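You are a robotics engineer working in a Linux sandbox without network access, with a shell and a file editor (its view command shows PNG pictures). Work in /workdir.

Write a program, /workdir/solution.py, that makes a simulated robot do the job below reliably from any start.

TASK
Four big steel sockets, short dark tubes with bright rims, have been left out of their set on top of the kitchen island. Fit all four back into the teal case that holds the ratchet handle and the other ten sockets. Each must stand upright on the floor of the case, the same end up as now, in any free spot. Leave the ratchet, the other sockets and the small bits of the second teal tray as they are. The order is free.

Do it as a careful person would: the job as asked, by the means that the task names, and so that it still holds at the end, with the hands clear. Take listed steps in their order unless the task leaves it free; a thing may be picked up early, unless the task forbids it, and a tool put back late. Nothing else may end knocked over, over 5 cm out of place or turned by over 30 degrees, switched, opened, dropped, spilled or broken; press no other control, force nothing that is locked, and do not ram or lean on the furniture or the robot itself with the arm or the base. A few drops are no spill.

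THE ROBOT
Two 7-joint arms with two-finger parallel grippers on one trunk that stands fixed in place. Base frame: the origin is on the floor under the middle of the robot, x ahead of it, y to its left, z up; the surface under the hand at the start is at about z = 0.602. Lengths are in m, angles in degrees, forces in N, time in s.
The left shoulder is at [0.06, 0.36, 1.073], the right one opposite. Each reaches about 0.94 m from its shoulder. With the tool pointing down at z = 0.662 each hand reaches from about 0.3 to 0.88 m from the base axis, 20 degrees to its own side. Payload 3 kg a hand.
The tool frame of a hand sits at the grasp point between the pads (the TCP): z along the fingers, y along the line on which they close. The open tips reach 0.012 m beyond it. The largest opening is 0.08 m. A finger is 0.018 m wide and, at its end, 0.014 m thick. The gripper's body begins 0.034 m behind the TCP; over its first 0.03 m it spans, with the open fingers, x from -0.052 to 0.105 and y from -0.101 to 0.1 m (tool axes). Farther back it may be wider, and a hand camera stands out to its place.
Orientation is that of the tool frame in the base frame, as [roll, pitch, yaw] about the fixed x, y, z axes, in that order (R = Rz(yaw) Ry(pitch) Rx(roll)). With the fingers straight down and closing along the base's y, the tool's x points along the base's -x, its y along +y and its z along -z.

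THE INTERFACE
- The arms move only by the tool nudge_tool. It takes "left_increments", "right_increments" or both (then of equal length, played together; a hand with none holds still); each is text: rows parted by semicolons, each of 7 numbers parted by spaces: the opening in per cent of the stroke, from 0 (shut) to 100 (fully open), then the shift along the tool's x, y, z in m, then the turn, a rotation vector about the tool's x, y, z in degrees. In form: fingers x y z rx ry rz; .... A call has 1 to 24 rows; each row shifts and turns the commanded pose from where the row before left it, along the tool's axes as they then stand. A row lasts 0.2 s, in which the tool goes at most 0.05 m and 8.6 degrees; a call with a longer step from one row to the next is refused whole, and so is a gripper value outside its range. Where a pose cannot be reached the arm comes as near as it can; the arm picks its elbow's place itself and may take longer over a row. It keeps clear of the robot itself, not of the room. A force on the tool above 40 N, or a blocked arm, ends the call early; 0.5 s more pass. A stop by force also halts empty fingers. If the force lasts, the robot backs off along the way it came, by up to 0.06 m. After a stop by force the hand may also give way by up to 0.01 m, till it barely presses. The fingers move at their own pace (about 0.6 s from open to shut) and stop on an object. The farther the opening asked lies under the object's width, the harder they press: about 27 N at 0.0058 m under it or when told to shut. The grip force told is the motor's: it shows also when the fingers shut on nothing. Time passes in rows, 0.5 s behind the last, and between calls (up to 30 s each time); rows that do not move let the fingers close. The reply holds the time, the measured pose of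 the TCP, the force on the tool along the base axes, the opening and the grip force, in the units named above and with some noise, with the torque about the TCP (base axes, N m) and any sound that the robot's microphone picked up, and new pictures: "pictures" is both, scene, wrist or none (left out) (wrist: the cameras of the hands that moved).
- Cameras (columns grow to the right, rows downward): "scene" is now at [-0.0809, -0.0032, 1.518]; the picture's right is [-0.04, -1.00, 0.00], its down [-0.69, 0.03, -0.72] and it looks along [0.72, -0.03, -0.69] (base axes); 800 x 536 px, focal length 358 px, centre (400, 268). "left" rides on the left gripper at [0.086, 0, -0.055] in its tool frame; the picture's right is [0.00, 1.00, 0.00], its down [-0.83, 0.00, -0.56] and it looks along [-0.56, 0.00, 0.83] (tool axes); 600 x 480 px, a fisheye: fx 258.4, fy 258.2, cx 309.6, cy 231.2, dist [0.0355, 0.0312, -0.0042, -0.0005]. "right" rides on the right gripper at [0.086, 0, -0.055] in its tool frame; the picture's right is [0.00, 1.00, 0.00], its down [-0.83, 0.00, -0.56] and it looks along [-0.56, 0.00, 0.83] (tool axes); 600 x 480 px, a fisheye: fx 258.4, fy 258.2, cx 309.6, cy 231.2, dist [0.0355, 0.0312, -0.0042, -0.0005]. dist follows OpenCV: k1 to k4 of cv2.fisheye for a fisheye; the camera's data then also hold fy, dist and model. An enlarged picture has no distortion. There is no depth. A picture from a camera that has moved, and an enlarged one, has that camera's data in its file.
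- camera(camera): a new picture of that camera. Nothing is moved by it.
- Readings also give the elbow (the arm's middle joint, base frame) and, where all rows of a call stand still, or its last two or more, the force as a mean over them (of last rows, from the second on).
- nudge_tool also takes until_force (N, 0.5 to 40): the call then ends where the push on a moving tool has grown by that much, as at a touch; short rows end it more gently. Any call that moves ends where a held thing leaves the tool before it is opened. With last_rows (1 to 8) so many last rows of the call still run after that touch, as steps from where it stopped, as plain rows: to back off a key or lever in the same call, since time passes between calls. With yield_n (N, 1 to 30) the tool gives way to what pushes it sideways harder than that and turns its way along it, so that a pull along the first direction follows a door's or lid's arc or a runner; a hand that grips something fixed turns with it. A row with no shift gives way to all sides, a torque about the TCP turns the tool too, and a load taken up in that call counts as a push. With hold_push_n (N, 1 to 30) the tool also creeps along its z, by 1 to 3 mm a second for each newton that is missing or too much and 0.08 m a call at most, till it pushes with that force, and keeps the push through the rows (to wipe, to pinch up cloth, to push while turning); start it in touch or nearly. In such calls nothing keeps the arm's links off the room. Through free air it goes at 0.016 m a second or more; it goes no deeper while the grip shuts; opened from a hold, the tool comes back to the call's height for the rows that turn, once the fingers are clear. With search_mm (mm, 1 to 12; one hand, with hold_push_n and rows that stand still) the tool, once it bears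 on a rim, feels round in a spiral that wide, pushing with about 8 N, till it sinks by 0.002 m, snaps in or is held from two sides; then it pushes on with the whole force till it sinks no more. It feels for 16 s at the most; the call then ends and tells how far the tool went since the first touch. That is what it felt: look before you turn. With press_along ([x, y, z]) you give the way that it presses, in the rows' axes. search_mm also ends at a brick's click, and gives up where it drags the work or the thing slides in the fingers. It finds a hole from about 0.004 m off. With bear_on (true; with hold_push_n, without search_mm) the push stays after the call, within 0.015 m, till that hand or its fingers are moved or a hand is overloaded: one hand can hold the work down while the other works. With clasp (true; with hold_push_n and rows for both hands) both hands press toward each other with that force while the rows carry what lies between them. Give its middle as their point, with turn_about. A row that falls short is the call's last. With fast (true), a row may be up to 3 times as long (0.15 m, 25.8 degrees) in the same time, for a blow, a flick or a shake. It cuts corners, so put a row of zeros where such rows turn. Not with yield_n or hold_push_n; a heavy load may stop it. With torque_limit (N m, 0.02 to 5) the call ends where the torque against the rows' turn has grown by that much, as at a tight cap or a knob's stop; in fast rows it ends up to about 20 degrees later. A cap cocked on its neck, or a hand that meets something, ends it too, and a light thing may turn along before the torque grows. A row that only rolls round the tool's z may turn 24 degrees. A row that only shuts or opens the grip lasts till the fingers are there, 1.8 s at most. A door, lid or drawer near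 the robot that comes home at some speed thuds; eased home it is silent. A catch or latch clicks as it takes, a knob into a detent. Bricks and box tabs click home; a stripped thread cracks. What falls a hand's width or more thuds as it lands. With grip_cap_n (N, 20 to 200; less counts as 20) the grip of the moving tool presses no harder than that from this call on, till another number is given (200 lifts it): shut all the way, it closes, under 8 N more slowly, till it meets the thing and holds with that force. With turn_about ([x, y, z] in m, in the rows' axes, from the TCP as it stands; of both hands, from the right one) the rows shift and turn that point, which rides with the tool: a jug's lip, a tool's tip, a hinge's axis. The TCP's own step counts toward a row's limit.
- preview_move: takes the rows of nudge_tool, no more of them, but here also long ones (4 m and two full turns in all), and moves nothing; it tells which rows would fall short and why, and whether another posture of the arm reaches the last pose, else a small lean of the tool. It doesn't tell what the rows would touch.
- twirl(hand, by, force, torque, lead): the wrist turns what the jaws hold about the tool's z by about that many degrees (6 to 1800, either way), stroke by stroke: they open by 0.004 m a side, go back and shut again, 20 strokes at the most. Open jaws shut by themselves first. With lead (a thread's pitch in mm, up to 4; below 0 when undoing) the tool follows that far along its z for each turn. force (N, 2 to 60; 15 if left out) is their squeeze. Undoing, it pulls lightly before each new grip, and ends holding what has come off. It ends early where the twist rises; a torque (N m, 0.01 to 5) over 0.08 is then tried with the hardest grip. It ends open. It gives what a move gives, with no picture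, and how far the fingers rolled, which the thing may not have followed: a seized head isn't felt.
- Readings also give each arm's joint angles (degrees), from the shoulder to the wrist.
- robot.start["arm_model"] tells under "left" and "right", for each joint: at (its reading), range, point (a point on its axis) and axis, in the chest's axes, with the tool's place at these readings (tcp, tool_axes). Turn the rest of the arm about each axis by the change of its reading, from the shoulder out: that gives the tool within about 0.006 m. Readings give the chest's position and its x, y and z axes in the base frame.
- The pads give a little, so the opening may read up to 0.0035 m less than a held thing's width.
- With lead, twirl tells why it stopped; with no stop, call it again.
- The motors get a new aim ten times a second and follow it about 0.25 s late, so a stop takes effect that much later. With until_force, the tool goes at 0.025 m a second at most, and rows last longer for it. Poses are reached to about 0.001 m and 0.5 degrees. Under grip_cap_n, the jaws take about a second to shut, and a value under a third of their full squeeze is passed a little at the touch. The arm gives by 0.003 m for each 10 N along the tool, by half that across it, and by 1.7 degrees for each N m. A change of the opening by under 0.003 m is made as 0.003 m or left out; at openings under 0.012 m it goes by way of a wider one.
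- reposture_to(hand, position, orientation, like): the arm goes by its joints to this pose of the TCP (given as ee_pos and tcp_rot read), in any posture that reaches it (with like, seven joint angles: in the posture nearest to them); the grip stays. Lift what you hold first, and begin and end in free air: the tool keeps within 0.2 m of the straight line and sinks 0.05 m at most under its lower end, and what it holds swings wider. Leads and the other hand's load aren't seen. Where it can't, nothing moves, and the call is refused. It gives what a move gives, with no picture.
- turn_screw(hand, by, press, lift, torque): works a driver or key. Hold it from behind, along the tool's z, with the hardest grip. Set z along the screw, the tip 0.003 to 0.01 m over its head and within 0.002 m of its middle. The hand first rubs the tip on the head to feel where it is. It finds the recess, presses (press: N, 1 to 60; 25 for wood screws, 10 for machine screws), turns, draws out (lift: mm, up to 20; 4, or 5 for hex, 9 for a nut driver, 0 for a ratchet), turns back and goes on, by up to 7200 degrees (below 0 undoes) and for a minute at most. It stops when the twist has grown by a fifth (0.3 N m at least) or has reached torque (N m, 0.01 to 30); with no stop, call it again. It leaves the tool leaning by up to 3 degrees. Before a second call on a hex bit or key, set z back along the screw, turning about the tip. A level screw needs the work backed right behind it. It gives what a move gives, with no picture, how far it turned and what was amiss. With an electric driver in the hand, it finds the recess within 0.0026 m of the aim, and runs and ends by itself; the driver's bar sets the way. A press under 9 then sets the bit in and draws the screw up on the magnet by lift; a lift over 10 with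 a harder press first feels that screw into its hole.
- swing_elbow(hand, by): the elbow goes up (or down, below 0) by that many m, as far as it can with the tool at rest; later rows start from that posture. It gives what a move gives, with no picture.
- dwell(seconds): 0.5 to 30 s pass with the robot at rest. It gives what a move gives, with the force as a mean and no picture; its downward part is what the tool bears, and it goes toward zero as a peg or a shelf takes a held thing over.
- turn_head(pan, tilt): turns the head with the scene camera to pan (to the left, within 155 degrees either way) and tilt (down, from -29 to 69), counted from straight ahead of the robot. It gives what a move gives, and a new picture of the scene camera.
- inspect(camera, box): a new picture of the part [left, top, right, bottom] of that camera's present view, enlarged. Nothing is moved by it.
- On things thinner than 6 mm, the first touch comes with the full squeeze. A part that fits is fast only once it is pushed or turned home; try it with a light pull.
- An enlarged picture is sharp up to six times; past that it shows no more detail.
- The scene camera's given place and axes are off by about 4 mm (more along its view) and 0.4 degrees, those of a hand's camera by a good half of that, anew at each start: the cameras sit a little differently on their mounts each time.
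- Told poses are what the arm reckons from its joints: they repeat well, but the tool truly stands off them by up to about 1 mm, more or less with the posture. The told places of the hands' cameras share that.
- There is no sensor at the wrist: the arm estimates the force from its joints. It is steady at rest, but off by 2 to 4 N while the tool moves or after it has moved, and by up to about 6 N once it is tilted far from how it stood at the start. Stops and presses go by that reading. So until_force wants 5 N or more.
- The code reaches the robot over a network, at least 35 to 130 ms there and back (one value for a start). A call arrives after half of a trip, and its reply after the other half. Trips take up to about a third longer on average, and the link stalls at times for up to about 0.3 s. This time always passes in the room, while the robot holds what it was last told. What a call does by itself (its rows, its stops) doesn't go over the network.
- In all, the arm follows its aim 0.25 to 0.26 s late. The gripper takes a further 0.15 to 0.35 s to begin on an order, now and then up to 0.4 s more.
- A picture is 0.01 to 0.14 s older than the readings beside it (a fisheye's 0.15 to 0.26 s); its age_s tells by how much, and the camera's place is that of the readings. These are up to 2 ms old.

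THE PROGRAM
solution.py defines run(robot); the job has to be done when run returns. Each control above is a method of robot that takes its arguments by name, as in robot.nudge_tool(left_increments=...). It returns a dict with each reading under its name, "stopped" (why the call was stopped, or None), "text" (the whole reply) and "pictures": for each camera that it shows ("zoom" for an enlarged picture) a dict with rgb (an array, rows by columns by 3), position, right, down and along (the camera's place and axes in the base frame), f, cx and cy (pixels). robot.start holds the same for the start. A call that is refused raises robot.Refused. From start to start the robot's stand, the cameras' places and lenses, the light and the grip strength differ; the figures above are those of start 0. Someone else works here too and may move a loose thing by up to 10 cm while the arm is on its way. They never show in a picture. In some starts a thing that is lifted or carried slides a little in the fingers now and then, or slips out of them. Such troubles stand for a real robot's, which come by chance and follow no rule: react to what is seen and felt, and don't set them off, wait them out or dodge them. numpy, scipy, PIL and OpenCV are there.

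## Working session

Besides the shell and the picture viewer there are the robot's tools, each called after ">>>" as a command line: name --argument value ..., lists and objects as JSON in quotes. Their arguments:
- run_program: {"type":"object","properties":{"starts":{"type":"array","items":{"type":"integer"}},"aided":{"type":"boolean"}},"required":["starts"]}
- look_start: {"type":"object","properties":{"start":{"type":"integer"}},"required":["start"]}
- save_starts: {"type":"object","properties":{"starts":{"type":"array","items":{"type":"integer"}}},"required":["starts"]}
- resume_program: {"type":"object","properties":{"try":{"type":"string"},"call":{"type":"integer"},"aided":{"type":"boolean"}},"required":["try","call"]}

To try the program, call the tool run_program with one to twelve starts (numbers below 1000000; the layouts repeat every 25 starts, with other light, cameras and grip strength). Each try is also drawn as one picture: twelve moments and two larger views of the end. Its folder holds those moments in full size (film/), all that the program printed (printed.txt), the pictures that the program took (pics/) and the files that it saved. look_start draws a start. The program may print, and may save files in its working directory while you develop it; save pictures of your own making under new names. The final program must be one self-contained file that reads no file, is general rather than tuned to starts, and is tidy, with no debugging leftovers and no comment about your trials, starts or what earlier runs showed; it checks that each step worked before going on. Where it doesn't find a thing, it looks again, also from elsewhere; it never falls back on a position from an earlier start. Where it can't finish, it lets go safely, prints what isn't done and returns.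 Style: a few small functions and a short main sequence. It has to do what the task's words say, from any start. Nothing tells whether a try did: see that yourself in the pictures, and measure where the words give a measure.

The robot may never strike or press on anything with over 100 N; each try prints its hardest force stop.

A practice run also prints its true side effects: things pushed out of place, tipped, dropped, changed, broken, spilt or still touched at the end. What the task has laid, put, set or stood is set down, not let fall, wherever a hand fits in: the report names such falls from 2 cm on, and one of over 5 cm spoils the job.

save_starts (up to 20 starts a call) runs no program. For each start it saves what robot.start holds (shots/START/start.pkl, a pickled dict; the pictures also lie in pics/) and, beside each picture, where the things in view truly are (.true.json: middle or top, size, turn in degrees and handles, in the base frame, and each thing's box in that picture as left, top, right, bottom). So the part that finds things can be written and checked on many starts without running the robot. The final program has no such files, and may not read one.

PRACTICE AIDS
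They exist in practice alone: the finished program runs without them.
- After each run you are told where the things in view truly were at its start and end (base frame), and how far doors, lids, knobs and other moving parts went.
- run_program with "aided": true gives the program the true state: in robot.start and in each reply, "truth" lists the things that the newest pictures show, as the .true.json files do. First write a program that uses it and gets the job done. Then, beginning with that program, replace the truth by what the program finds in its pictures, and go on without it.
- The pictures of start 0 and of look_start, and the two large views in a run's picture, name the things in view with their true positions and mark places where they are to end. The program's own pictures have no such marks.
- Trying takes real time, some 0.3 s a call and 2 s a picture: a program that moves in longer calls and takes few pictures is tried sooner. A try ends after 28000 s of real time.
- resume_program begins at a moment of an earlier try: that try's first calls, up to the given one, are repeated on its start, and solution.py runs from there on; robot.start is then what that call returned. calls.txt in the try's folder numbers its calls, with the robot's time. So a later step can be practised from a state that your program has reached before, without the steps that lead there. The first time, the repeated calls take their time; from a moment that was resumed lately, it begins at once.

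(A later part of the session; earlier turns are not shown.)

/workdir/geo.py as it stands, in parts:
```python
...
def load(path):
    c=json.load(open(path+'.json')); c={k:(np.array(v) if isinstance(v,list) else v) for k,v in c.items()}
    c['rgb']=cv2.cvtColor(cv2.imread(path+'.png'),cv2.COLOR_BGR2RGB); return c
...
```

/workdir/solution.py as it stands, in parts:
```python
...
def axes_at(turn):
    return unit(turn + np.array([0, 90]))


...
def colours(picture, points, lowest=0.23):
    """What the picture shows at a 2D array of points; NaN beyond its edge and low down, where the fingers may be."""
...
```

>>> run_program --starts '[300,301,302,303,304,305,306,307,308,309,310,311]'

```text
start 300: the program ran to its end; ended at 380 s after 340 calls; force stops 0; side effects: none; picture: runs/020_start300/film.png
truly, at the start (base frame, m): nineteen mm socket middle [0.35, 0.1, 0.935], turned 90.0 degrees; inside of the socket set case top [0.4, -0.097, 0.922], turned 102.0 degrees; eighteen mm socket middle [0.41, 0.1, 0.935], turned 90.0 degrees; seventeen mm socket middle [0.47, 0.17, 0.935], turned 90.0 degrees; sixteen mm socket middle [0.4, 0.15, 0.935], turned 90.0 degrees; white trim strip middle [0.655, -0.184, 0.922], turned 90.0 degrees; white packing foam block middle [0.42, 0.378, 0.942]; countersink middle [0.418, 0.186, 0.93], turned 156.0 degrees; star driver bit middle [0.521, 0.185, 0.926], turned 174.0 degrees; ratchet handle middle [0.446, -0.082, 0.931], turned 102.0 degrees; countersink middle [0.362, 0.186, 0.93], turned 134.0 degrees; star driver bit middle [0.451, 0.133, 0.926], turned 159.0 degrees; bit tray middle [0.445, 0.138, 0.927], turned 174.0 degrees; seven mm socket middle [0.414, -0.163, 0.935], turned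 102.0 degrees; star driver bit middle [0.53, 0.121, 0.926], turned -134.0 degrees; eight mm socket middle [0.407, -0.13, 0.935], turned 102.0 degrees
truly, at the end (base frame, m): nineteen mm socket middle [0.355, -0.114, 0.935], turned 42.0 degrees; inside of the socket set case top [0.4, -0.097, 0.922], turned 102.0 degrees; eighteen mm socket middle [0.349, -0.086, 0.935], turned 27.0 degrees; seventeen mm socket middle [0.334, -0.017, 0.935], turned 62.0 degrees; sixteen mm socket middle [0.344, -0.059, 0.935], turned 18.0 degrees; white packing foam block middle [0.42, 0.378, 0.942]; cream panel offcut middle [0.415, -0.629, 0.926], turned 76.0 degrees; cup hinge middle [0.436, 0.588, 0.926], turned 86.0 degrees; cup hinge middle [0.36, 0.578, 0.926], turned 94.0 degrees; countersink middle [0.418, 0.186, 0.93], turned 156.0 degrees; white rag middle [0.387, -0.33, 0.918], its own corners [[0.473, -0.376, 0.918], [0.414, -0.239, 0.92], [0.302, -0.284, 0.907], [0.354, -0.422, 0.918]], 100% lying open; countersink middle [0.362, 0.186, 0.93], turned 134.0 degrees; star driver bit middle [0.521, 0.185, 0.926], turned 174.0 degrees; bit tray middle [0.445, 0.138, 0.927], turned 174.0 degrees; star driver bit middle [0.451, 0.133, 0.926], turned 159.0 degrees; countersink middle [0.375, 0.128, 0.93], turned -173.0 degrees
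Looking again: the socket is no longer where it was.
Done: the four big sockets stand in the case.

start 301: the program ran to its end; ended at 396 s after 378 calls; force stops 0; side effects: none; picture: runs/020_start301/film.png
truly, at the start (base frame, m): nineteen mm socket middle [0.3, 0.15, 0.935], turned 90.0 degrees; inside of the socket set case top [0.35, -0.047, 0.922], turned 102.0 degrees; eighteen mm socket middle [0.36, 0.15, 0.935], turned 90.0 degrees; seventeen mm socket middle [0.42, 0.22, 0.935], turned 90.0 degrees; sixteen mm socket middle [0.35, 0.2, 0.935], turned 90.0 degrees; white packing foam block middle [0.37, 0.428, 0.942]; countersink middle [0.368, 0.236, 0.93], turned 156.0 degrees; star driver bit middle [0.471, 0.235, 0.926], turned 174.0 degrees; countersink middle [0.312, 0.236, 0.93], turned 134.0 degrees; star driver bit middle [0.401, 0.183, 0.926], turned 159.0 degrees; bit tray middle [0.395, 0.188, 0.927], turned 174.0 degrees; countersink middle [0.325, 0.178, 0.93], turned -173.0 degrees; star driver bit middle [0.48, 0.171, 0.926], turned -134.0 degrees; ratchet handle middle [0.396, -0.032, 0.931], turned 102.0 degrees; cross driver bit middle [0.422, 0.15, 0.926], turned 172.0 degrees; white trim strip middle [0.605, -0.134, 0.922], turned 90.0 degrees
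truly, at the end (base frame, m): nineteen mm socket middle [0.305, -0.065, 0.935], turned 27.0 degrees; inside of the socket set case top [0.35, -0.047, 0.922], turned 102.0 degrees; eighteen mm socket middle [0.299, -0.04, 0.935], turned -37.0 degrees; seventeen mm socket middle [0.285, 0.031, 0.935], turned -12.0 degrees; sixteen mm socket middle [0.293, -0.016, 0.935], turned -5.0 degrees; white packing foam block middle [0.37, 0.428, 0.942]; cream panel offcut middle [0.365, -0.579, 0.926], turned 76.0 degrees; star driver bit middle [0.471, 0.235, 0.926], turned 174.0 degrees; countersink middle [0.368, 0.236, 0.93], turned 156.0 degrees; cup hinge middle [0.386, 0.638, 0.926], turned 86.0 degrees; countersink middle [0.312, 0.236, 0.93], turned 134.0 degrees; star driver bit middle [0.401, 0.183, 0.926], turned 159.0 degrees; bit tray middle [0.395, 0.188, 0.927], turned 174.0 degrees; cup hinge middle [0.31, 0.628, 0.926], turned 94.0 degrees; star driver bit middle [0.48, 0.171, 0.926], turned -134.0 degrees; countersink middle [0.325, 0.178, 0.93], turned -173.0 degrees
Looking again: the socket slipped out of the fingers.
Looking again: the socket slipped out of the fingers.
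Done: the four big sockets stand in the case.

start 302: the program ran to its end; ended at 376 s after 354 calls; force stops 0; side effects: none; picture: runs/020_start302/film.png
truly, at the start (base frame, m): nineteen mm socket middle [0.3, 0.1, 0.935], turned 90.0 degrees; inside of the socket set case top [0.35, -0.097, 0.922], turned 102.0 degrees; eighteen mm socket middle [0.36, 0.1, 0.935], turned 90.0 degrees; seventeen mm socket middle [0.42, 0.17, 0.935], turned 90.0 degrees; sixteen mm socket middle [0.35, 0.15, 0.935], turned 90.0 degrees; white packing foam block middle [0.37, 0.378, 0.942]; ratchet handle middle [0.396, -0.082, 0.931], turned 102.0 degrees; ten mm socket middle [0.343, -0.066, 0.935], turned 102.0 degrees; eleven mm socket middle [0.336, -0.034, 0.935], turned 102.0 degrees; nine mm socket middle [0.35, -0.098, 0.935], turned 102.0 degrees; twelve mm socket middle [0.33, -0.001, 0.935], turned 102.0 degrees; cross driver bit middle [0.422, 0.1, 0.926], turned 172.0 degrees; eight mm socket middle [0.357, -0.131, 0.935], turned 102.0 degrees; socket set case middle [0.35, -0.097, 0.928], turned 102.0 degrees; star driver bit middle [0.48, 0.121, 0.926], turned -134.0 degrees; countersink middle [0.368, 0.186, 0.93], turned 156.0 degrees
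truly, at the end (base frame, m): nineteen mm socket middle [0.304, -0.116, 0.935], turned 42.0 degrees; inside of the socket set case top [0.35, -0.097, 0.922], turned 102.0 degrees; eighteen mm socket middle [0.299, -0.088, 0.935], turned 25.0 degrees; seventeen mm socket middle [0.283, -0.018, 0.935], turned -10.0 degrees; sixteen mm socket middle [0.293, -0.062, 0.935], turned 109.0 degrees; white packing foam block middle [0.37, 0.378, 0.942]; cream panel offcut middle [0.365, -0.63, 0.926], turned 76.0 degrees; cup hinge middle [0.386, 0.588, 0.926], turned 86.0 degrees; cup hinge middle [0.31, 0.578, 0.926], turned 94.0 degrees; white rag middle [0.337, -0.33, 0.918], its own corners [[0.423, -0.376, 0.918], [0.364, -0.239, 0.92], [0.252, -0.284, 0.907], [0.304, -0.422, 0.918]], 100% lying open; star driver bit middle [0.471, 0.184, 0.926], turned 174.0 degrees; countersink middle [0.368, 0.186, 0.93], turned 156.0 degrees; countersink middle [0.312, 0.186, 0.93], turned 134.0 degrees; bit tray middle [0.395, 0.138, 0.927], turned 174.0 degrees; star driver bit middle [0.401, 0.133, 0.926], turned 159.0 degrees; star driver bit middle [0.48, 0.121, 0.926], turned -134.0 degrees
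Looking again: the socket slipped out of the fingers.
Done: the four big sockets stand in the case.

start 303: the program ran to its end; ended at 342 s after 324 calls; force stops 0; side effects: none; picture: runs/020_start303/film.png
truly, at the start (base frame, m): nineteen mm socket middle [0.35, 0.1, 0.935], turned 90.0 degrees; inside of the socket set case top [0.4, -0.097, 0.922], turned 102.0 degrees; eighteen mm socket middle [0.41, 0.1, 0.935], turned 90.0 degrees; seventeen mm socket middle [0.47, 0.17, 0.935], turned 90.0 degrees; sixteen mm socket middle [0.4, 0.15, 0.935], turned 90.0 degrees; white packing foam block middle [0.42, 0.378, 0.942]; ratchet handle middle [0.446, -0.082, 0.931], turned 102.0 degrees; white trim strip middle [0.655, -0.184, 0.922], turned 90.0 degrees; six mm socket middle [0.421, -0.195, 0.935], turned 102.0 degrees; seven mm socket middle [0.414, -0.163, 0.935], turned 102.0 degrees; star driver bit middle [0.521, 0.185, 0.926], turned 174.0 degrees; eight mm socket middle [0.407, -0.13, 0.935], turned 102.0 degrees; countersink middle [0.418, 0.186, 0.93], turned 156.0 degrees; nine mm socket middle [0.4, -0.098, 0.935], turned 102.0 degrees; countersink middle [0.362, 0.186, 0.93], turned 134.0 degrees; socket set case middle [0.4, -0.097, 0.928], turned 102.0 degrees
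truly, at the end (base frame, m): nineteen mm socket middle [0.355, -0.114, 0.935], turned 18.0 degrees; inside of the socket set case top [0.4, -0.097, 0.922], turned 102.0 degrees; eighteen mm socket middle [0.351, -0.086, 0.935], turned 25.0 degrees; seventeen mm socket middle [0.333, -0.016, 0.935], turned -12.0 degrees; sixteen mm socket middle [0.344, -0.061, 0.935], turned 20.0 degrees; white packing foam block middle [0.42, 0.378, 0.942]; cream panel offcut middle [0.415, -0.629, 0.926], turned 76.0 degrees; cup hinge middle [0.436, 0.588, 0.926], turned 86.0 degrees; cup hinge middle [0.36, 0.578, 0.926], turned 94.0 degrees; countersink middle [0.418, 0.186, 0.93], turned 156.0 degrees; white rag middle [0.387, -0.33, 0.918], its own corners [[0.473, -0.376, 0.918], [0.414, -0.239, 0.92], [0.302, -0.284, 0.907], [0.354, -0.422, 0.918]], 100% lying open; countersink middle [0.362, 0.186, 0.93], turned 134.0 degrees; star driver bit middle [0.521, 0.185, 0.926], turned 174.0 degrees; bit tray middle [0.445, 0.138, 0.927], turned 174.0 degrees; star driver bit middle [0.451, 0.133, 0.926], turned 159.0 degrees; countersink middle [0.375, 0.128, 0.93], turned -173.0 degrees
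Done: the four big sockets stand in the case.

start 304: the program ran to its end; ended at 380 s after 340 calls; force stops 0; side effects: none; picture: runs/020_start304/film.png
truly, at the start (base frame, m): nineteen mm socket middle [0.3, 0.15, 0.935], turned 90.0 degrees; inside of the socket set case top [0.35, -0.047, 0.922], turned 102.0 degrees; eighteen mm socket middle [0.36, 0.15, 0.935], turned 90.0 degrees; seventeen mm socket middle [0.42, 0.22, 0.935], turned 90.0 degrees; sixteen mm socket middle [0.35, 0.2, 0.935], turned 90.0 degrees; white trim strip middle [0.605, -0.134, 0.922], turned 90.0 degrees; ratchet handle middle [0.396, -0.032, 0.931], turned 102.0 degrees; white packing foam block middle [0.37, 0.428, 0.942]; seven mm socket middle [0.364, -0.113, 0.935], turned 102.0 degrees; eight mm socket middle [0.357, -0.08, 0.935], turned 102.0 degrees; six mm socket middle [0.371, -0.145, 0.935], turned 102.0 degrees; nine mm socket middle [0.35, -0.048, 0.935], turned 102.0 degrees; ten mm socket middle [0.343, -0.016, 0.935], turned 102.0 degrees; socket set case middle [0.35, -0.047, 0.928], turned 102.0 degrees; eleven mm socket middle [0.336, 0.016, 0.935], turned 102.0 degrees; star driver bit middle [0.48, 0.171, 0.926], turned -134.0 degrees
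truly, at the end (base frame, m): nineteen mm socket middle [0.304, -0.063, 0.935], turned 42.0 degrees; inside of the socket set case top [0.35, -0.047, 0.922], turned 102.0 degrees; eighteen mm socket middle [0.299, -0.038, 0.935], turned 28.0 degrees; seventeen mm socket middle [0.285, 0.033, 0.935], turned 11.0 degrees; sixteen mm socket middle [0.293, -0.014, 0.935], turned 27.0 degrees; white packing foam block middle [0.37, 0.428, 0.942]; cream panel offcut middle [0.365, -0.579, 0.926], turned 76.0 degrees; star driver bit middle [0.471, 0.235, 0.926], turned 174.0 degrees; countersink middle [0.368, 0.236, 0.93], turned 156.0 degrees; cup hinge middle [0.386, 0.638, 0.926], turned 86.0 degrees; countersink middle [0.312, 0.236, 0.93], turned 134.0 degrees; star driver bit middle [0.401, 0.183, 0.926], turned 159.0 degrees; bit tray middle [0.395, 0.188, 0.927], turned 174.0 degrees; cup hinge middle [0.31, 0.628, 0.926], turned 94.0 degrees; star driver bit middle [0.48, 0.171, 0.926], turned -134.0 degrees; countersink middle [0.325, 0.178, 0.93], turned -173.0 degrees
Looking again: the socket is no longer where it was.
Done: the four big sockets stand in the case.

start 305: the program ran to its end; ended at 351 s after 324 calls; force stops 0; side effects: none; picture: runs/020_start305/film.png
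truly, at the start (base frame, m): nineteen mm socket middle [0.3, 0.1, 0.935], turned 90.0 degrees; inside of the socket set case top [0.35, -0.097, 0.922], turned 102.0 degrees; eighteen mm socket middle [0.36, 0.1, 0.935], turned 90.0 degrees; seventeen mm socket middle [0.42, 0.17, 0.935], turned 90.0 degrees; sixteen mm socket middle [0.35, 0.15, 0.935], turned 90.0 degrees; white packing foam block middle [0.37, 0.378, 0.942]; star driver bit middle [0.471, 0.184, 0.926], turned 174.0 degrees; countersink middle [0.368, 0.186, 0.93], turned 156.0 degrees; countersink middle [0.312, 0.186, 0.93], turned 134.0 degrees; white trim strip middle [0.605, -0.185, 0.922], turned 90.0 degrees; star driver bit middle [0.401, 0.133, 0.926], turned 159.0 degrees; bit tray middle [0.395, 0.138, 0.927], turned 174.0 degrees; star driver bit middle [0.48, 0.121, 0.926], turned -134.0 degrees; ratchet handle middle [0.396, -0.082, 0.931], turned 102.0 degrees; cross driver bit middle [0.422, 0.1, 0.926], turned 172.0 degrees; countersink middle [0.325, 0.128, 0.93], turned -173.0 degrees
truly, at the end (base frame, m): nineteen mm socket middle [0.304, -0.114, 0.935], turned 43.0 degrees; inside of the socket set case top [0.35, -0.097, 0.922], turned 102.0 degrees; eighteen mm socket middle [0.298, -0.086, 0.935], turned 25.0 degrees; seventeen mm socket middle [0.283, -0.015, 0.935], turned -12.0 degrees; sixteen mm socket middle [0.292, -0.06, 0.935], turned 18.0 degrees; white packing foam block middle [0.37, 0.378, 0.942]; cream panel offcut middle [0.365, -0.63, 0.926], turned 76.0 degrees; cup hinge middle [0.386, 0.588, 0.926], turned 86.0 degrees; cup hinge middle [0.31, 0.578, 0.926], turned 94.0 degrees; white rag middle [0.337, -0.33, 0.918], its own corners [[0.423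, -0.376, 0.918], [0.364, -0.239, 0.92], [0.252, -0.284, 0.907], [0.304, -0.422, 0.918]], 100% lying open; star driver bit middle [0.471, 0.184, 0.926], turned 174.0 degrees; countersink middle [0.368, 0.186, 0.93], turned 156.0 degrees; countersink middle [0.312, 0.186, 0.93], turned 134.0 degrees; bit tray middle [0.395, 0.138, 0.927], turned 174.0 degrees; star driver bit middle [0.401, 0.133, 0.926], turned 159.0 degrees; star driver bit middle [0.48, 0.121, 0.926], turned -134.0 degrees
Done: the four big sockets stand in the case.

start 306: the program ran to its end; ended at 360 s after 340 calls; force stops 0; side effects: none; picture: runs/020_start306/film.png
truly, at the start (base frame, m): nineteen mm socket middle [0.35, 0.1, 0.935], turned 90.0 degrees; inside of the socket set case top [0.4, -0.097, 0.922], turned 102.0 degrees; eighteen mm socket middle [0.41, 0.1, 0.935], turned 90.0 degrees; seventeen mm socket middle [0.47, 0.17, 0.935], turned 90.0 degrees; sixteen mm socket middle [0.4, 0.15, 0.935], turned 90.0 degrees; white trim strip middle [0.655, -0.185, 0.922], turned 90.0 degrees; white packing foam block middle [0.42, 0.378, 0.942]; ratchet handle middle [0.446, -0.082, 0.931], turned 102.0 degrees; cup hinge middle [0.436, 0.588, 0.926], turned 86.0 degrees; star driver bit middle [0.521, 0.184, 0.926], turned 174.0 degrees; cup hinge middle [0.36, 0.578, 0.926], turned 94.0 degrees; seven mm socket middle [0.414, -0.163, 0.935], turned 102.0 degrees; countersink middle [0.418, 0.186, 0.93], turned 156.0 degrees; six mm socket middle [0.421, -0.195, 0.935], turned 102.0 degrees; eight mm socket middle [0.407, -0.131, 0.935], turned 102.0 degrees; nine mm socket middle [0.4, -0.098, 0.935], turned 102.0 degrees
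truly, at the end (base frame, m): nineteen mm socket middle [0.354, -0.114, 0.935], turned 42.0 degrees; inside of the socket set case top [0.4, -0.097, 0.922], turned 102.0 degrees; eighteen mm socket middle [0.347, -0.086, 0.935], turned 23.0 degrees; seventeen mm socket middle [0.333, -0.015, 0.935], turned 92.0 degrees; sixteen mm socket middle [0.342, -0.06, 0.935], turned 0.0 degrees; white packing foam block middle [0.42, 0.378, 0.942]; cream panel offcut middle [0.415, -0.63, 0.926], turned 76.0 degrees; cup hinge middle [0.436, 0.588, 0.926], turned 86.0 degrees; cup hinge middle [0.36, 0.578, 0.926], turned 94.0 degrees; countersink middle [0.418, 0.186, 0.93], turned 156.0 degrees; white rag middle [0.387, -0.33, 0.918], its own corners [[0.473, -0.376, 0.918], [0.414, -0.239, 0.92], [0.302, -0.284, 0.907], [0.354, -0.422, 0.918]], 100% lying open; countersink middle [0.362, 0.186, 0.93], turned 134.0 degrees; star driver bit middle [0.521, 0.184, 0.926], turned 174.0 degrees; bit tray middle [0.445, 0.138, 0.927], turned 174.0 degrees; star driver bit middle [0.451, 0.133, 0.926], turned 159.0 degrees; countersink middle [0.375, 0.128, 0.93], turned -173.0 degrees
Looking again: the socket is no longer where it was.
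Done: the four big sockets stand in the case.

start 307: the program ran to its end; ended at 365 s after 352 calls; force stops 0; side effects: none; picture: runs/020_start307/film.png
truly, at the start (base frame, m): nineteen mm socket middle [0.3, 0.15, 0.935], turned 90.0 degrees; inside of the socket set case top [0.35, -0.047, 0.922], turned 102.0 degrees; eighteen mm socket middle [0.36, 0.15, 0.935], turned 90.0 degrees; seventeen mm socket middle [0.42, 0.22, 0.935], turned 90.0 degrees; sixteen mm socket middle [0.35, 0.2, 0.935], turned 90.0 degrees; white trim strip middle [0.605, -0.134, 0.922], turned 90.0 degrees; white packing foam block middle [0.37, 0.428, 0.942]; ratchet handle middle [0.396, -0.032, 0.931], turned 102.0 degrees; cup hinge middle [0.386, 0.638, 0.926], turned 86.0 degrees; seven mm socket middle [0.364, -0.113, 0.935], turned 102.0 degrees; six mm socket middle [0.371, -0.145, 0.935], turned 102.0 degrees; eight mm socket middle [0.357, -0.08, 0.935], turned 102.0 degrees; nine mm socket middle [0.35, -0.048, 0.935], turned 102.0 degrees; ten mm socket middle [0.343, -0.016, 0.935], turned 102.0 degrees; socket set case middle [0.35, -0.047, 0.928], turned 102.0 degrees; cup hinge middle [0.31, 0.628, 0.926], turned 94.0 degrees
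truly, at the end (base frame, m): nineteen mm socket middle [0.306, -0.064, 0.935], turned 42.0 degrees; inside of the socket set case top [0.35, -0.047, 0.922], turned 102.0 degrees; eighteen mm socket middle [0.299, -0.038, 0.935], turned 29.0 degrees; seventeen mm socket middle [0.284, 0.032, 0.935], turned -12.0 degrees; sixteen mm socket middle [0.293, -0.012, 0.935], turned 21.0 degrees; white packing foam block middle [0.37, 0.428, 0.942]; cream panel offcut middle [0.365, -0.579, 0.926], turned 76.0 degrees; star driver bit middle [0.471, 0.235, 0.926], turned 174.0 degrees; countersink middle [0.368, 0.236, 0.93], turned 156.0 degrees; cup hinge middle [0.386, 0.638, 0.926], turned 86.0 degrees; countersink middle [0.312, 0.236, 0.93], turned 134.0 degrees; star driver bit middle [0.401, 0.183, 0.926], turned 159.0 degrees; bit tray middle [0.395, 0.188, 0.927], turned 174.0 degrees; cup hinge middle [0.31, 0.628, 0.926], turned 94.0 degrees; star driver bit middle [0.48, 0.171, 0.926], turned -134.0 degrees; countersink middle [0.325, 0.178, 0.93], turned -173.0 degrees
Looking again: the socket slipped out of the fingers.
Done: the four big sockets stand in the case.

start 308: the program ran to its end; ended at 362 s after 338 calls; force stops 0; side effects: none; picture: runs/020_start308/film.png
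truly, at the start (base frame, m): nineteen mm socket middle [0.3, 0.1, 0.935], turned 90.0 degrees; inside of the socket set case top [0.35, -0.097, 0.922], turned 102.0 degrees; eighteen mm socket middle [0.36, 0.1, 0.935], turned 90.0 degrees; seventeen mm socket middle [0.42, 0.17, 0.935], turned 90.0 degrees; sixteen mm socket middle [0.35, 0.15, 0.935], turned 90.0 degrees; white packing foam block middle [0.37, 0.378, 0.942]; star driver bit middle [0.471, 0.185, 0.926], turned 174.0 degrees; countersink middle [0.368, 0.186, 0.93], turned 156.0 degrees; star driver bit middle [0.48, 0.121, 0.926], turned -134.0 degrees; white trim strip middle [0.605, -0.184, 0.922], turned 90.0 degrees; star driver bit middle [0.401, 0.133, 0.926], turned 159.0 degrees; bit tray middle [0.395, 0.138, 0.927], turned 174.0 degrees; countersink middle [0.312, 0.186, 0.93], turned 134.0 degrees; cross driver bit middle [0.422, 0.1, 0.926], turned 172.0 degrees; countersink middle [0.325, 0.128, 0.93], turned -173.0 degrees; ratchet handle middle [0.396, -0.082, 0.931], turned 102.0 degrees
truly, at the end (base frame, m): nineteen mm socket middle [0.305, -0.115, 0.935], turned 17.0 degrees; inside of the socket set case top [0.35, -0.097, 0.922], turned 102.0 degrees; eighteen mm socket middle [0.298, -0.088, 0.935], turned 27.0 degrees; seventeen mm socket middle [0.285, -0.018, 0.935], turned -12.0 degrees; sixteen mm socket middle [0.294, -0.064, 0.935], turned 0.0 degrees; white packing foam block middle [0.37, 0.378, 0.942]; cream panel offcut middle [0.365, -0.629, 0.926], turned 76.0 degrees; cup hinge middle [0.386, 0.588, 0.926], turned 86.0 degrees; cup hinge middle [0.31, 0.578, 0.926], turned 94.0 degrees; white rag middle [0.337, -0.33, 0.918], its own corners [[0.423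, -0.376, 0.918], [0.364, -0.239, 0.92], [0.252, -0.284, 0.907], [0.304, -0.422, 0.918]], 100% lying open; star driver bit middle [0.471, 0.185, 0.926], turned 174.0 degrees; countersink middle [0.368, 0.186, 0.93], turned 156.0 degrees; countersink middle [0.312, 0.186, 0.93], turned 134.0 degrees; bit tray middle [0.395, 0.138, 0.927], turned 174.0 degrees; star driver bit middle [0.401, 0.133, 0.926], turned 159.0 degrees; star driver bit middle [0.48, 0.121, 0.926], turned -134.0 degrees
Looking again: the socket is no longer where it was.
Done: the four big sockets stand in the case.

start 309: the program ran to its end; ended at 339 s after 324 calls; force stops 0; side effects: none; picture: runs/020_start309/film.png
truly, at the start (base frame, m): nineteen mm socket middle [0.35, 0.1, 0.935], turned 90.0 degrees; inside of the socket set case top [0.4, -0.097, 0.922], turned 102.0 degrees; eighteen mm socket middle [0.41, 0.1, 0.935], turned 90.0 degrees; seventeen mm socket middle [0.47, 0.17, 0.935], turned 90.0 degrees; sixteen mm socket middle [0.4, 0.15, 0.935], turned 90.0 degrees; white packing foam block middle [0.42, 0.378, 0.942]; countersink middle [0.418, 0.186, 0.93], turned 156.0 degrees; white trim strip middle [0.655, -0.184, 0.922], turned 90.0 degrees; countersink middle [0.362, 0.186, 0.93], turned 134.0 degrees; star driver bit middle [0.521, 0.185, 0.926], turned 174.0 degrees; star driver bit middle [0.451, 0.133, 0.926], turned 159.0 degrees; bit tray middle [0.445, 0.138, 0.927], turned 174.0 degrees; countersink middle [0.375, 0.128, 0.93], turned -173.0 degrees; star driver bit middle [0.53, 0.121, 0.926], turned -134.0 degrees; cross driver bit middle [0.472, 0.1, 0.926], turned 172.0 degrees; ratchet handle middle [0.446, -0.082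, 0.931], turned 102.0 degrees
truly, at the end (base frame, m): nineteen mm socket middle [0.354, -0.114, 0.935], turned 18.0 degrees; inside of the socket set case top [0.4, -0.097, 0.922], turned 102.0 degrees; eighteen mm socket middle [0.348, -0.086, 0.935], turned 27.0 degrees; seventeen mm socket middle [0.333, -0.017, 0.935], turned -12.0 degrees; sixteen mm socket middle [0.342, -0.062, 0.935], turned 19.0 degrees; white packing foam block middle [0.42, 0.378, 0.942]; cream panel offcut middle [0.415, -0.629, 0.926], turned 76.0 degrees; cup hinge middle [0.436, 0.588, 0.926], turned 86.0 degrees; cup hinge middle [0.36, 0.578, 0.926], turned 94.0 degrees; countersink middle [0.418, 0.186, 0.93], turned 156.0 degrees; white rag middle [0.387, -0.33, 0.918], its own corners [[0.473, -0.376, 0.918], [0.414, -0.239, 0.92], [0.302, -0.284, 0.907], [0.354, -0.422, 0.918]], 100% lying open; countersink middle [0.362, 0.186, 0.93], turned 134.0 degrees; star driver bit middle [0.521, 0.185, 0.926], turned 174.0 degrees; bit tray middle [0.445, 0.138, 0.927], turned 174.0 degrees; star driver bit middle [0.451, 0.133, 0.926], turned 159.0 degrees; countersink middle [0.375, 0.128, 0.93], turned -173.0 degrees
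Done: the four big sockets stand in the case.

start 310: the program ran to its end; ended at 340 s after 324 calls; force stops 0; side effects: none; picture: runs/020_start310/film.png
truly, at the start (base frame, m): nineteen mm socket middle [0.3, 0.15, 0.935], turned 90.0 degrees; inside of the socket set case top [0.35, -0.047, 0.922], turned 102.0 degrees; eighteen mm socket middle [0.36, 0.15, 0.935], turned 90.0 degrees; seventeen mm socket middle [0.42, 0.22, 0.935], turned 90.0 degrees; sixteen mm socket middle [0.35, 0.2, 0.935], turned 90.0 degrees; white packing foam block middle [0.37, 0.428, 0.942]; white trim strip middle [0.605, -0.135, 0.922], turned 90.0 degrees; ratchet handle middle [0.396, -0.032, 0.931], turned 102.0 degrees; star driver bit middle [0.48, 0.171, 0.926], turned -134.0 degrees; nine mm socket middle [0.35, -0.048, 0.935], turned 102.0 degrees; cross driver bit middle [0.422, 0.15, 0.926], turned 172.0 degrees; eight mm socket middle [0.357, -0.081, 0.935], turned 102.0 degrees; ten mm socket middle [0.343, -0.016, 0.935], turned 102.0 degrees; star driver bit middle [0.471, 0.234, 0.926], turned 174.0 degrees; seven mm socket middle [0.364, -0.113, 0.935], turned 102.0 degrees; eleven mm socket middle [0.336, 0.016, 0.935], turned 102.0 degrees
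truly, at the end (base frame, m): nineteen mm socket middle [0.304, -0.064, 0.935], turned 18.0 degrees; inside of the socket set case top [0.35, -0.047, 0.922], turned 102.0 degrees; eighteen mm socket middle [0.298, -0.037, 0.935], turned 24.0 degrees; seventeen mm socket middle [0.283, 0.033, 0.935], turned -13.0 degrees; sixteen mm socket middle [0.293, -0.011, 0.935], turned -1.0 degrees; white packing foam block middle [0.37, 0.428, 0.942]; cream panel offcut middle [0.365, -0.58, 0.926], turned 76.0 degrees; star driver bit middle [0.471, 0.234, 0.926], turned 174.0 degrees; countersink middle [0.368, 0.236, 0.93], turned 156.0 degrees; countersink middle [0.312, 0.236, 0.93], turned 134.0 degrees; cup hinge middle [0.386, 0.638, 0.926], turned 86.0 degrees; star driver bit middle [0.401, 0.183, 0.926], turned 159.0 degrees; bit tray middle [0.395, 0.188, 0.927], turned 174.0 degrees; cup hinge middle [0.31, 0.628, 0.926], turned 94.0 degrees; star driver bit middle [0.48, 0.171, 0.926], turned -134.0 degrees; countersink middle [0.325, 0.178, 0.93], turned -173.0 degrees
Done: the four big sockets stand in the case.

start 311: the program ran to its end; ended at 333 s after 324 calls; force stops 0; side effects: none; picture: runs/020_start311/film.png
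truly, at the start (base frame, m): nineteen mm socket middle [0.45, 0.05, 0.935], turned 90.0 degrees; inside of the socket set case top [0.5, -0.147, 0.922], turned 102.0 degrees; eighteen mm socket middle [0.51, 0.05, 0.935], turned 90.0 degrees; seventeen mm socket middle [0.57, 0.12, 0.935], turned 90.0 degrees; sixteen mm socket middle [0.5, 0.1, 0.935], turned 90.0 degrees; white packing foam block middle [0.52, 0.328, 0.942]; countersink middle [0.518, 0.136, 0.93], turned 156.0 degrees; countersink middle [0.462, 0.136, 0.93], turned 134.0 degrees; ratchet handle middle [0.546, -0.132, 0.931], turned 102.0 degrees; countersink middle [0.475, 0.078, 0.93], turned -173.0 degrees; seven mm socket middle [0.514, -0.213, 0.935], turned 102.0 degrees; white trim strip middle [0.755, -0.234, 0.922], turned 90.0 degrees; bit tray middle [0.545, 0.088, 0.927], turned 174.0 degrees; six mm socket middle [0.521, -0.245, 0.935], turned 102.0 degrees; eight mm socket middle [0.507, -0.18, 0.935], turned 102.0 degrees; star driver bit middle [0.621, 0.135, 0.926], turned 174.0 degrees
truly, at the end (base frame, m): nineteen mm socket middle [0.454, -0.164, 0.935], turned 24.0 degrees; inside of the socket set case top [0.5, -0.147, 0.922], turned 102.0 degrees; eighteen mm socket middle [0.449, -0.139, 0.935], turned 31.0 degrees; seventeen mm socket middle [0.436, -0.068, 0.935], turned -12.0 degrees; sixteen mm socket middle [0.444, -0.113, 0.935], turned -5.0 degrees; white packing foam block middle [0.52, 0.328, 0.942]; cup hinge middle [0.46, 0.528, 0.926], turned 94.0 degrees; cup hinge middle [0.536, 0.538, 0.926], turned 86.0 degrees; cream panel offcut middle [0.515, -0.679, 0.926], turned 76.0 degrees; white rag middle [0.487, -0.38, 0.918], its own corners [[0.573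, -0.425, 0.918], [0.514, -0.289, 0.92], [0.402, -0.334, 0.907], [0.454, -0.472, 0.918]], 100% lying open; countersink middle [0.462, 0.136, 0.93], turned 134.0 degrees; countersink middle [0.518, 0.136, 0.93], turned 156.0 degrees; thirteen mm socket middle [0.473, -0.255, 0.935], turned 102.0 degrees; star driver bit middle [0.621, 0.135, 0.926], turned 174.0 degrees; fourteen mm socket middle [0.466, -0.223, 0.935], turned 102.0 degrees; countersink middle [0.475, 0.078, 0.93], turned -173.0 degrees
Done: the four big sockets stand in the case.
```

```bash
cd /workdir; cmp main.py solution.py && echo same; ls runs | tail -13; ls runs/020_start301 runs/020_start301/film; cat runs/020_start3*/printed.txt | sort | uniq -c; grep -n "open(\|print(" solution.py
```

```text
same
019_start9
020_start300
020_start301
020_start302
020_start303
020_start304
020_start305
020_start306
020_start307
020_start308
020_start309
020_start310
020_start311
runs/020_start301:
calls.txt
film
film.png
pics
printed.txt
solution.py

runs/020_start301/film:
00_0s.png
01_26s.png
02_51s.png
03_73s.png
04_93s.png
05_117s.png
06_141s.png
07_189s.png
08_223s.png
09_280s.png
10_329s.png
11_396s.png
     12 Done: the four big sockets stand in the case.
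      4 Looking again: the socket is no longer where it was.
      4 Looking again: the socket slipped out of the fingers.
536:            print(f"Looking again: {setback}.")
550:        print(f"Not done: the big sockets are not all back in the case; {setback}.")
552:    print(f"Not done: {missing} of the big sockets not seen standing in the case." if missing > 0
```

View /workdir/runs/020_start301/film.png

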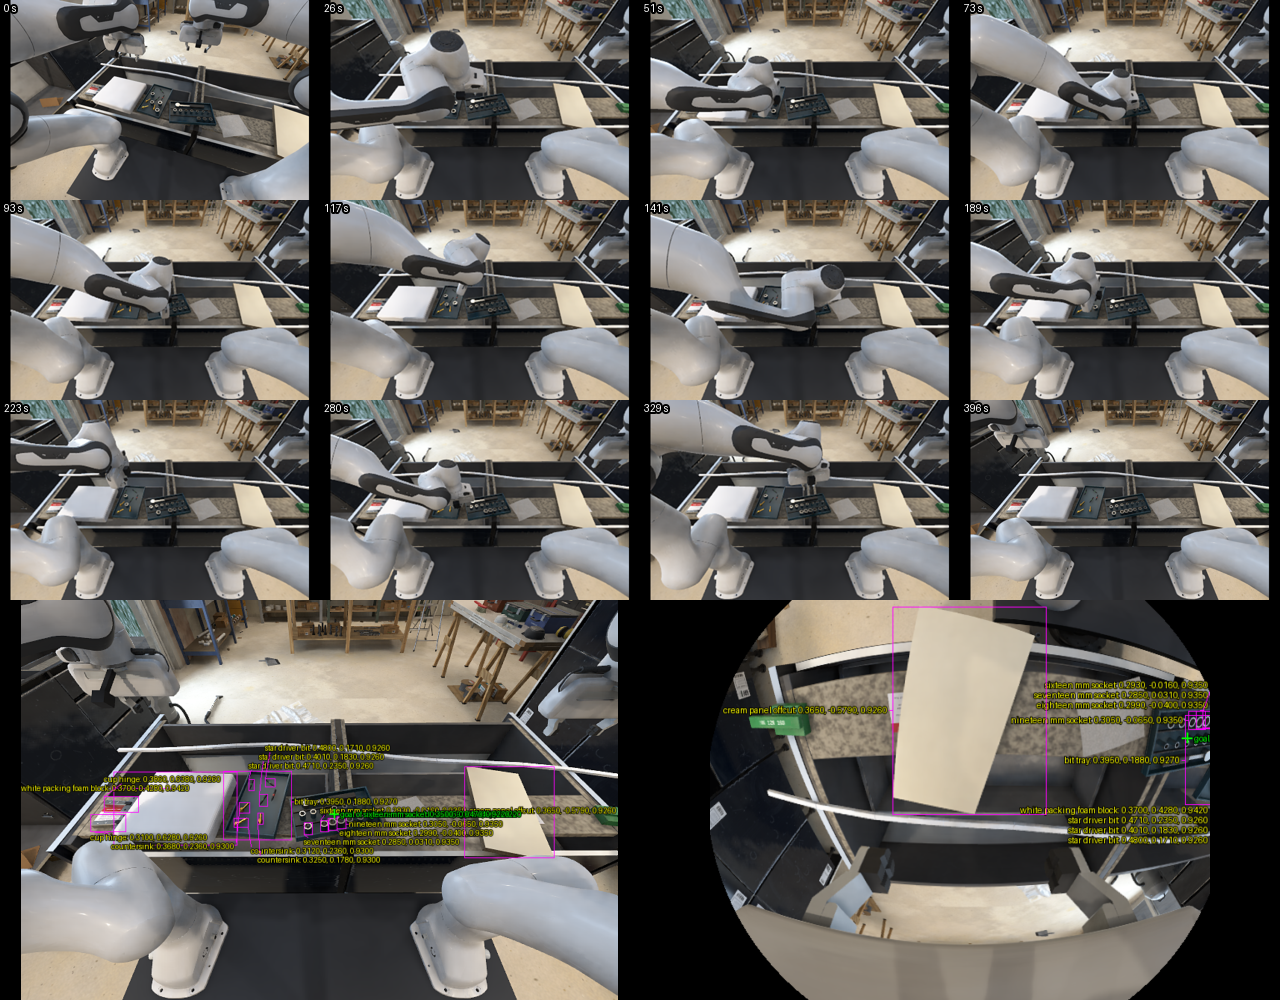

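```bash
cd /workdir; ls runs/020_start301/pics | tail -12; python - <<'EOF'
import glob, json, numpy as np, cv2
from PIL import Image
import solution as S
off = {300:(0,0),303:(0,0),306:(0,0),309:(0,0),301:(-.05,.05),304:(-.05,.05),307:(-.05,.05),310:(-.05,.05),302:(-.05,0),305:(-.05,0),308:(-.05,0),311:(.1,-.05)}
tiles=[]
for n in sorted(off):
    fs = sorted(glob.glob(f'runs/020_start{n}/pics/*_left.png'), key=lambda f:int(f.split('/')[-1].split('_')[0]))
    f = fs[-4]
    d = json.load(open(f[:-4]+'.json'))
    p = {k:(np.array(v) if isinstance(v,list) else v) for k,v in d.items()}
    p['rgb']=np.array(Image.open(f).convert('RGB'))
    c = np.array([0.4+off[n][0], -0.097+off[n][1], 0.948])
    u,v = np.meshgrid(np.linspace(.14,-.14,420), np.linspace(-.085,.085,255))
    pts = c + np.dstack([u,v]) @ S.axes_at(102)
    im = np.nan_to_num(S.colours(p, pts, 1)).astype(np.uint8).copy()
    cv2.putText(im,str(n),(4,16),0,0.55,(255,255,0),2)
    tiles.append(im)
Image.fromarray(np.vstack([np.hstack(tiles[i:i+3]) for i in range(0,12,3)])).save('ends020.png')
EOF
```

```text
397_left.json
397_left.png
399_left.json
399_left.png
404_left.json
404_left.png
407_left.json
407_left.png
410_left.json
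410_left.png
414_left.json
414_left.png
```

View /workdir/ends020.png

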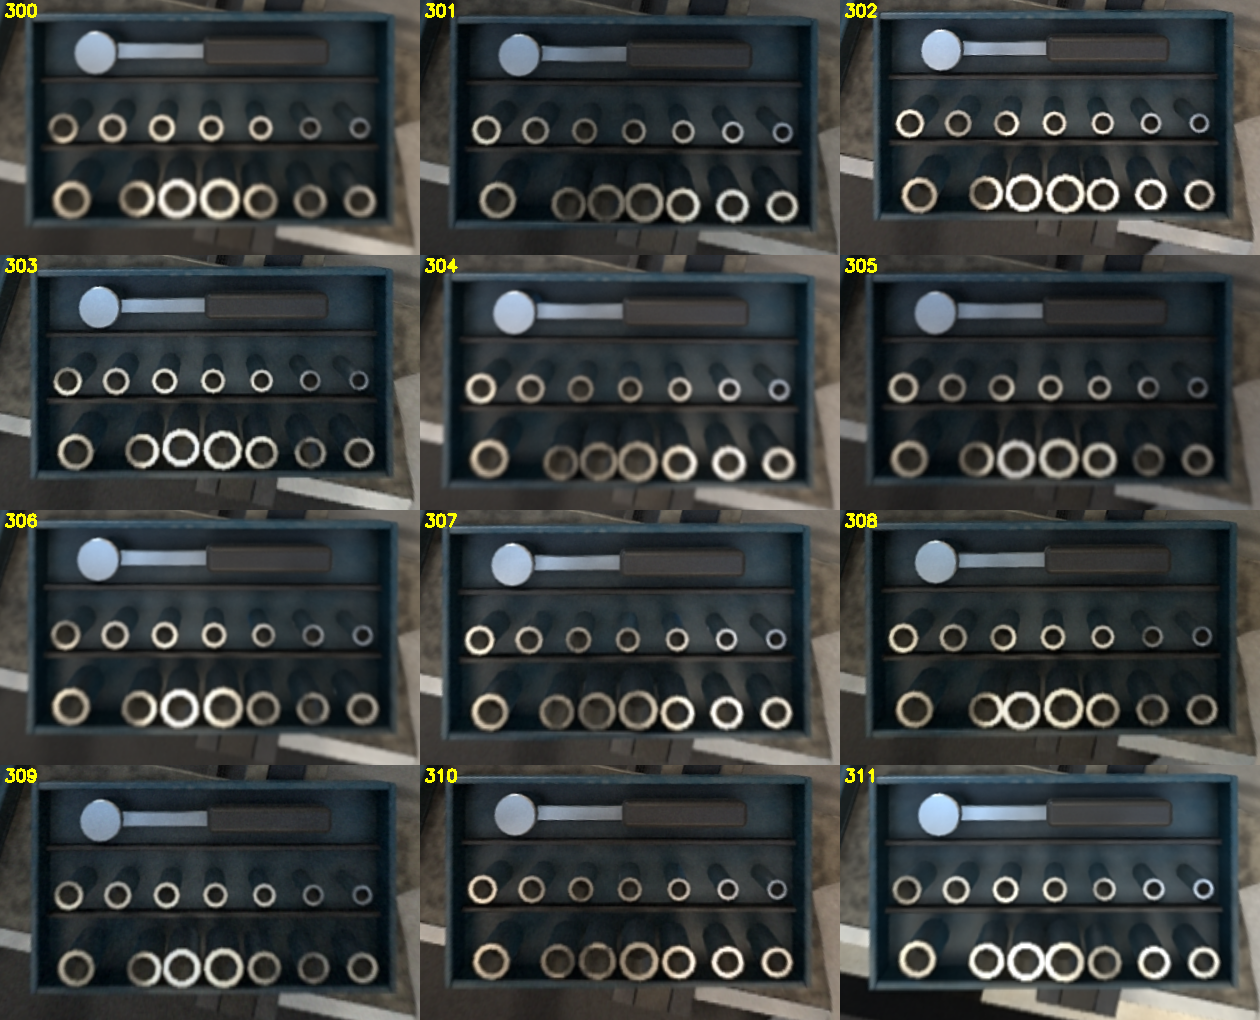

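```bash
cd /workdir; echo "slips: $(cat runs/019_start*/events.txt | grep -c 'slipped out')"; echo "toppled: $(cat runs/019_start*/events.txt | grep -c 'array(')"; grep -c 'slipped out' runs/020_start3*/printed.txt | grep -v ':0'; grep -c 'no longer' runs/020_start3*/printed.txt | grep -v ':0'; cmp solution.py runs/020_start311/solution.py && echo "solution.py is the file that ran"
```

```text
slips: 35
toppled: 1
runs/020_start301/printed.txt:2
runs/020_start302/printed.txt:1
runs/020_start307/printed.txt:1
runs/020_start300/printed.txt:1
runs/020_start304/printed.txt:1
runs/020_start306/printed.txt:1
runs/020_start308/printed.txt:1
solution.py is the file that ran
```

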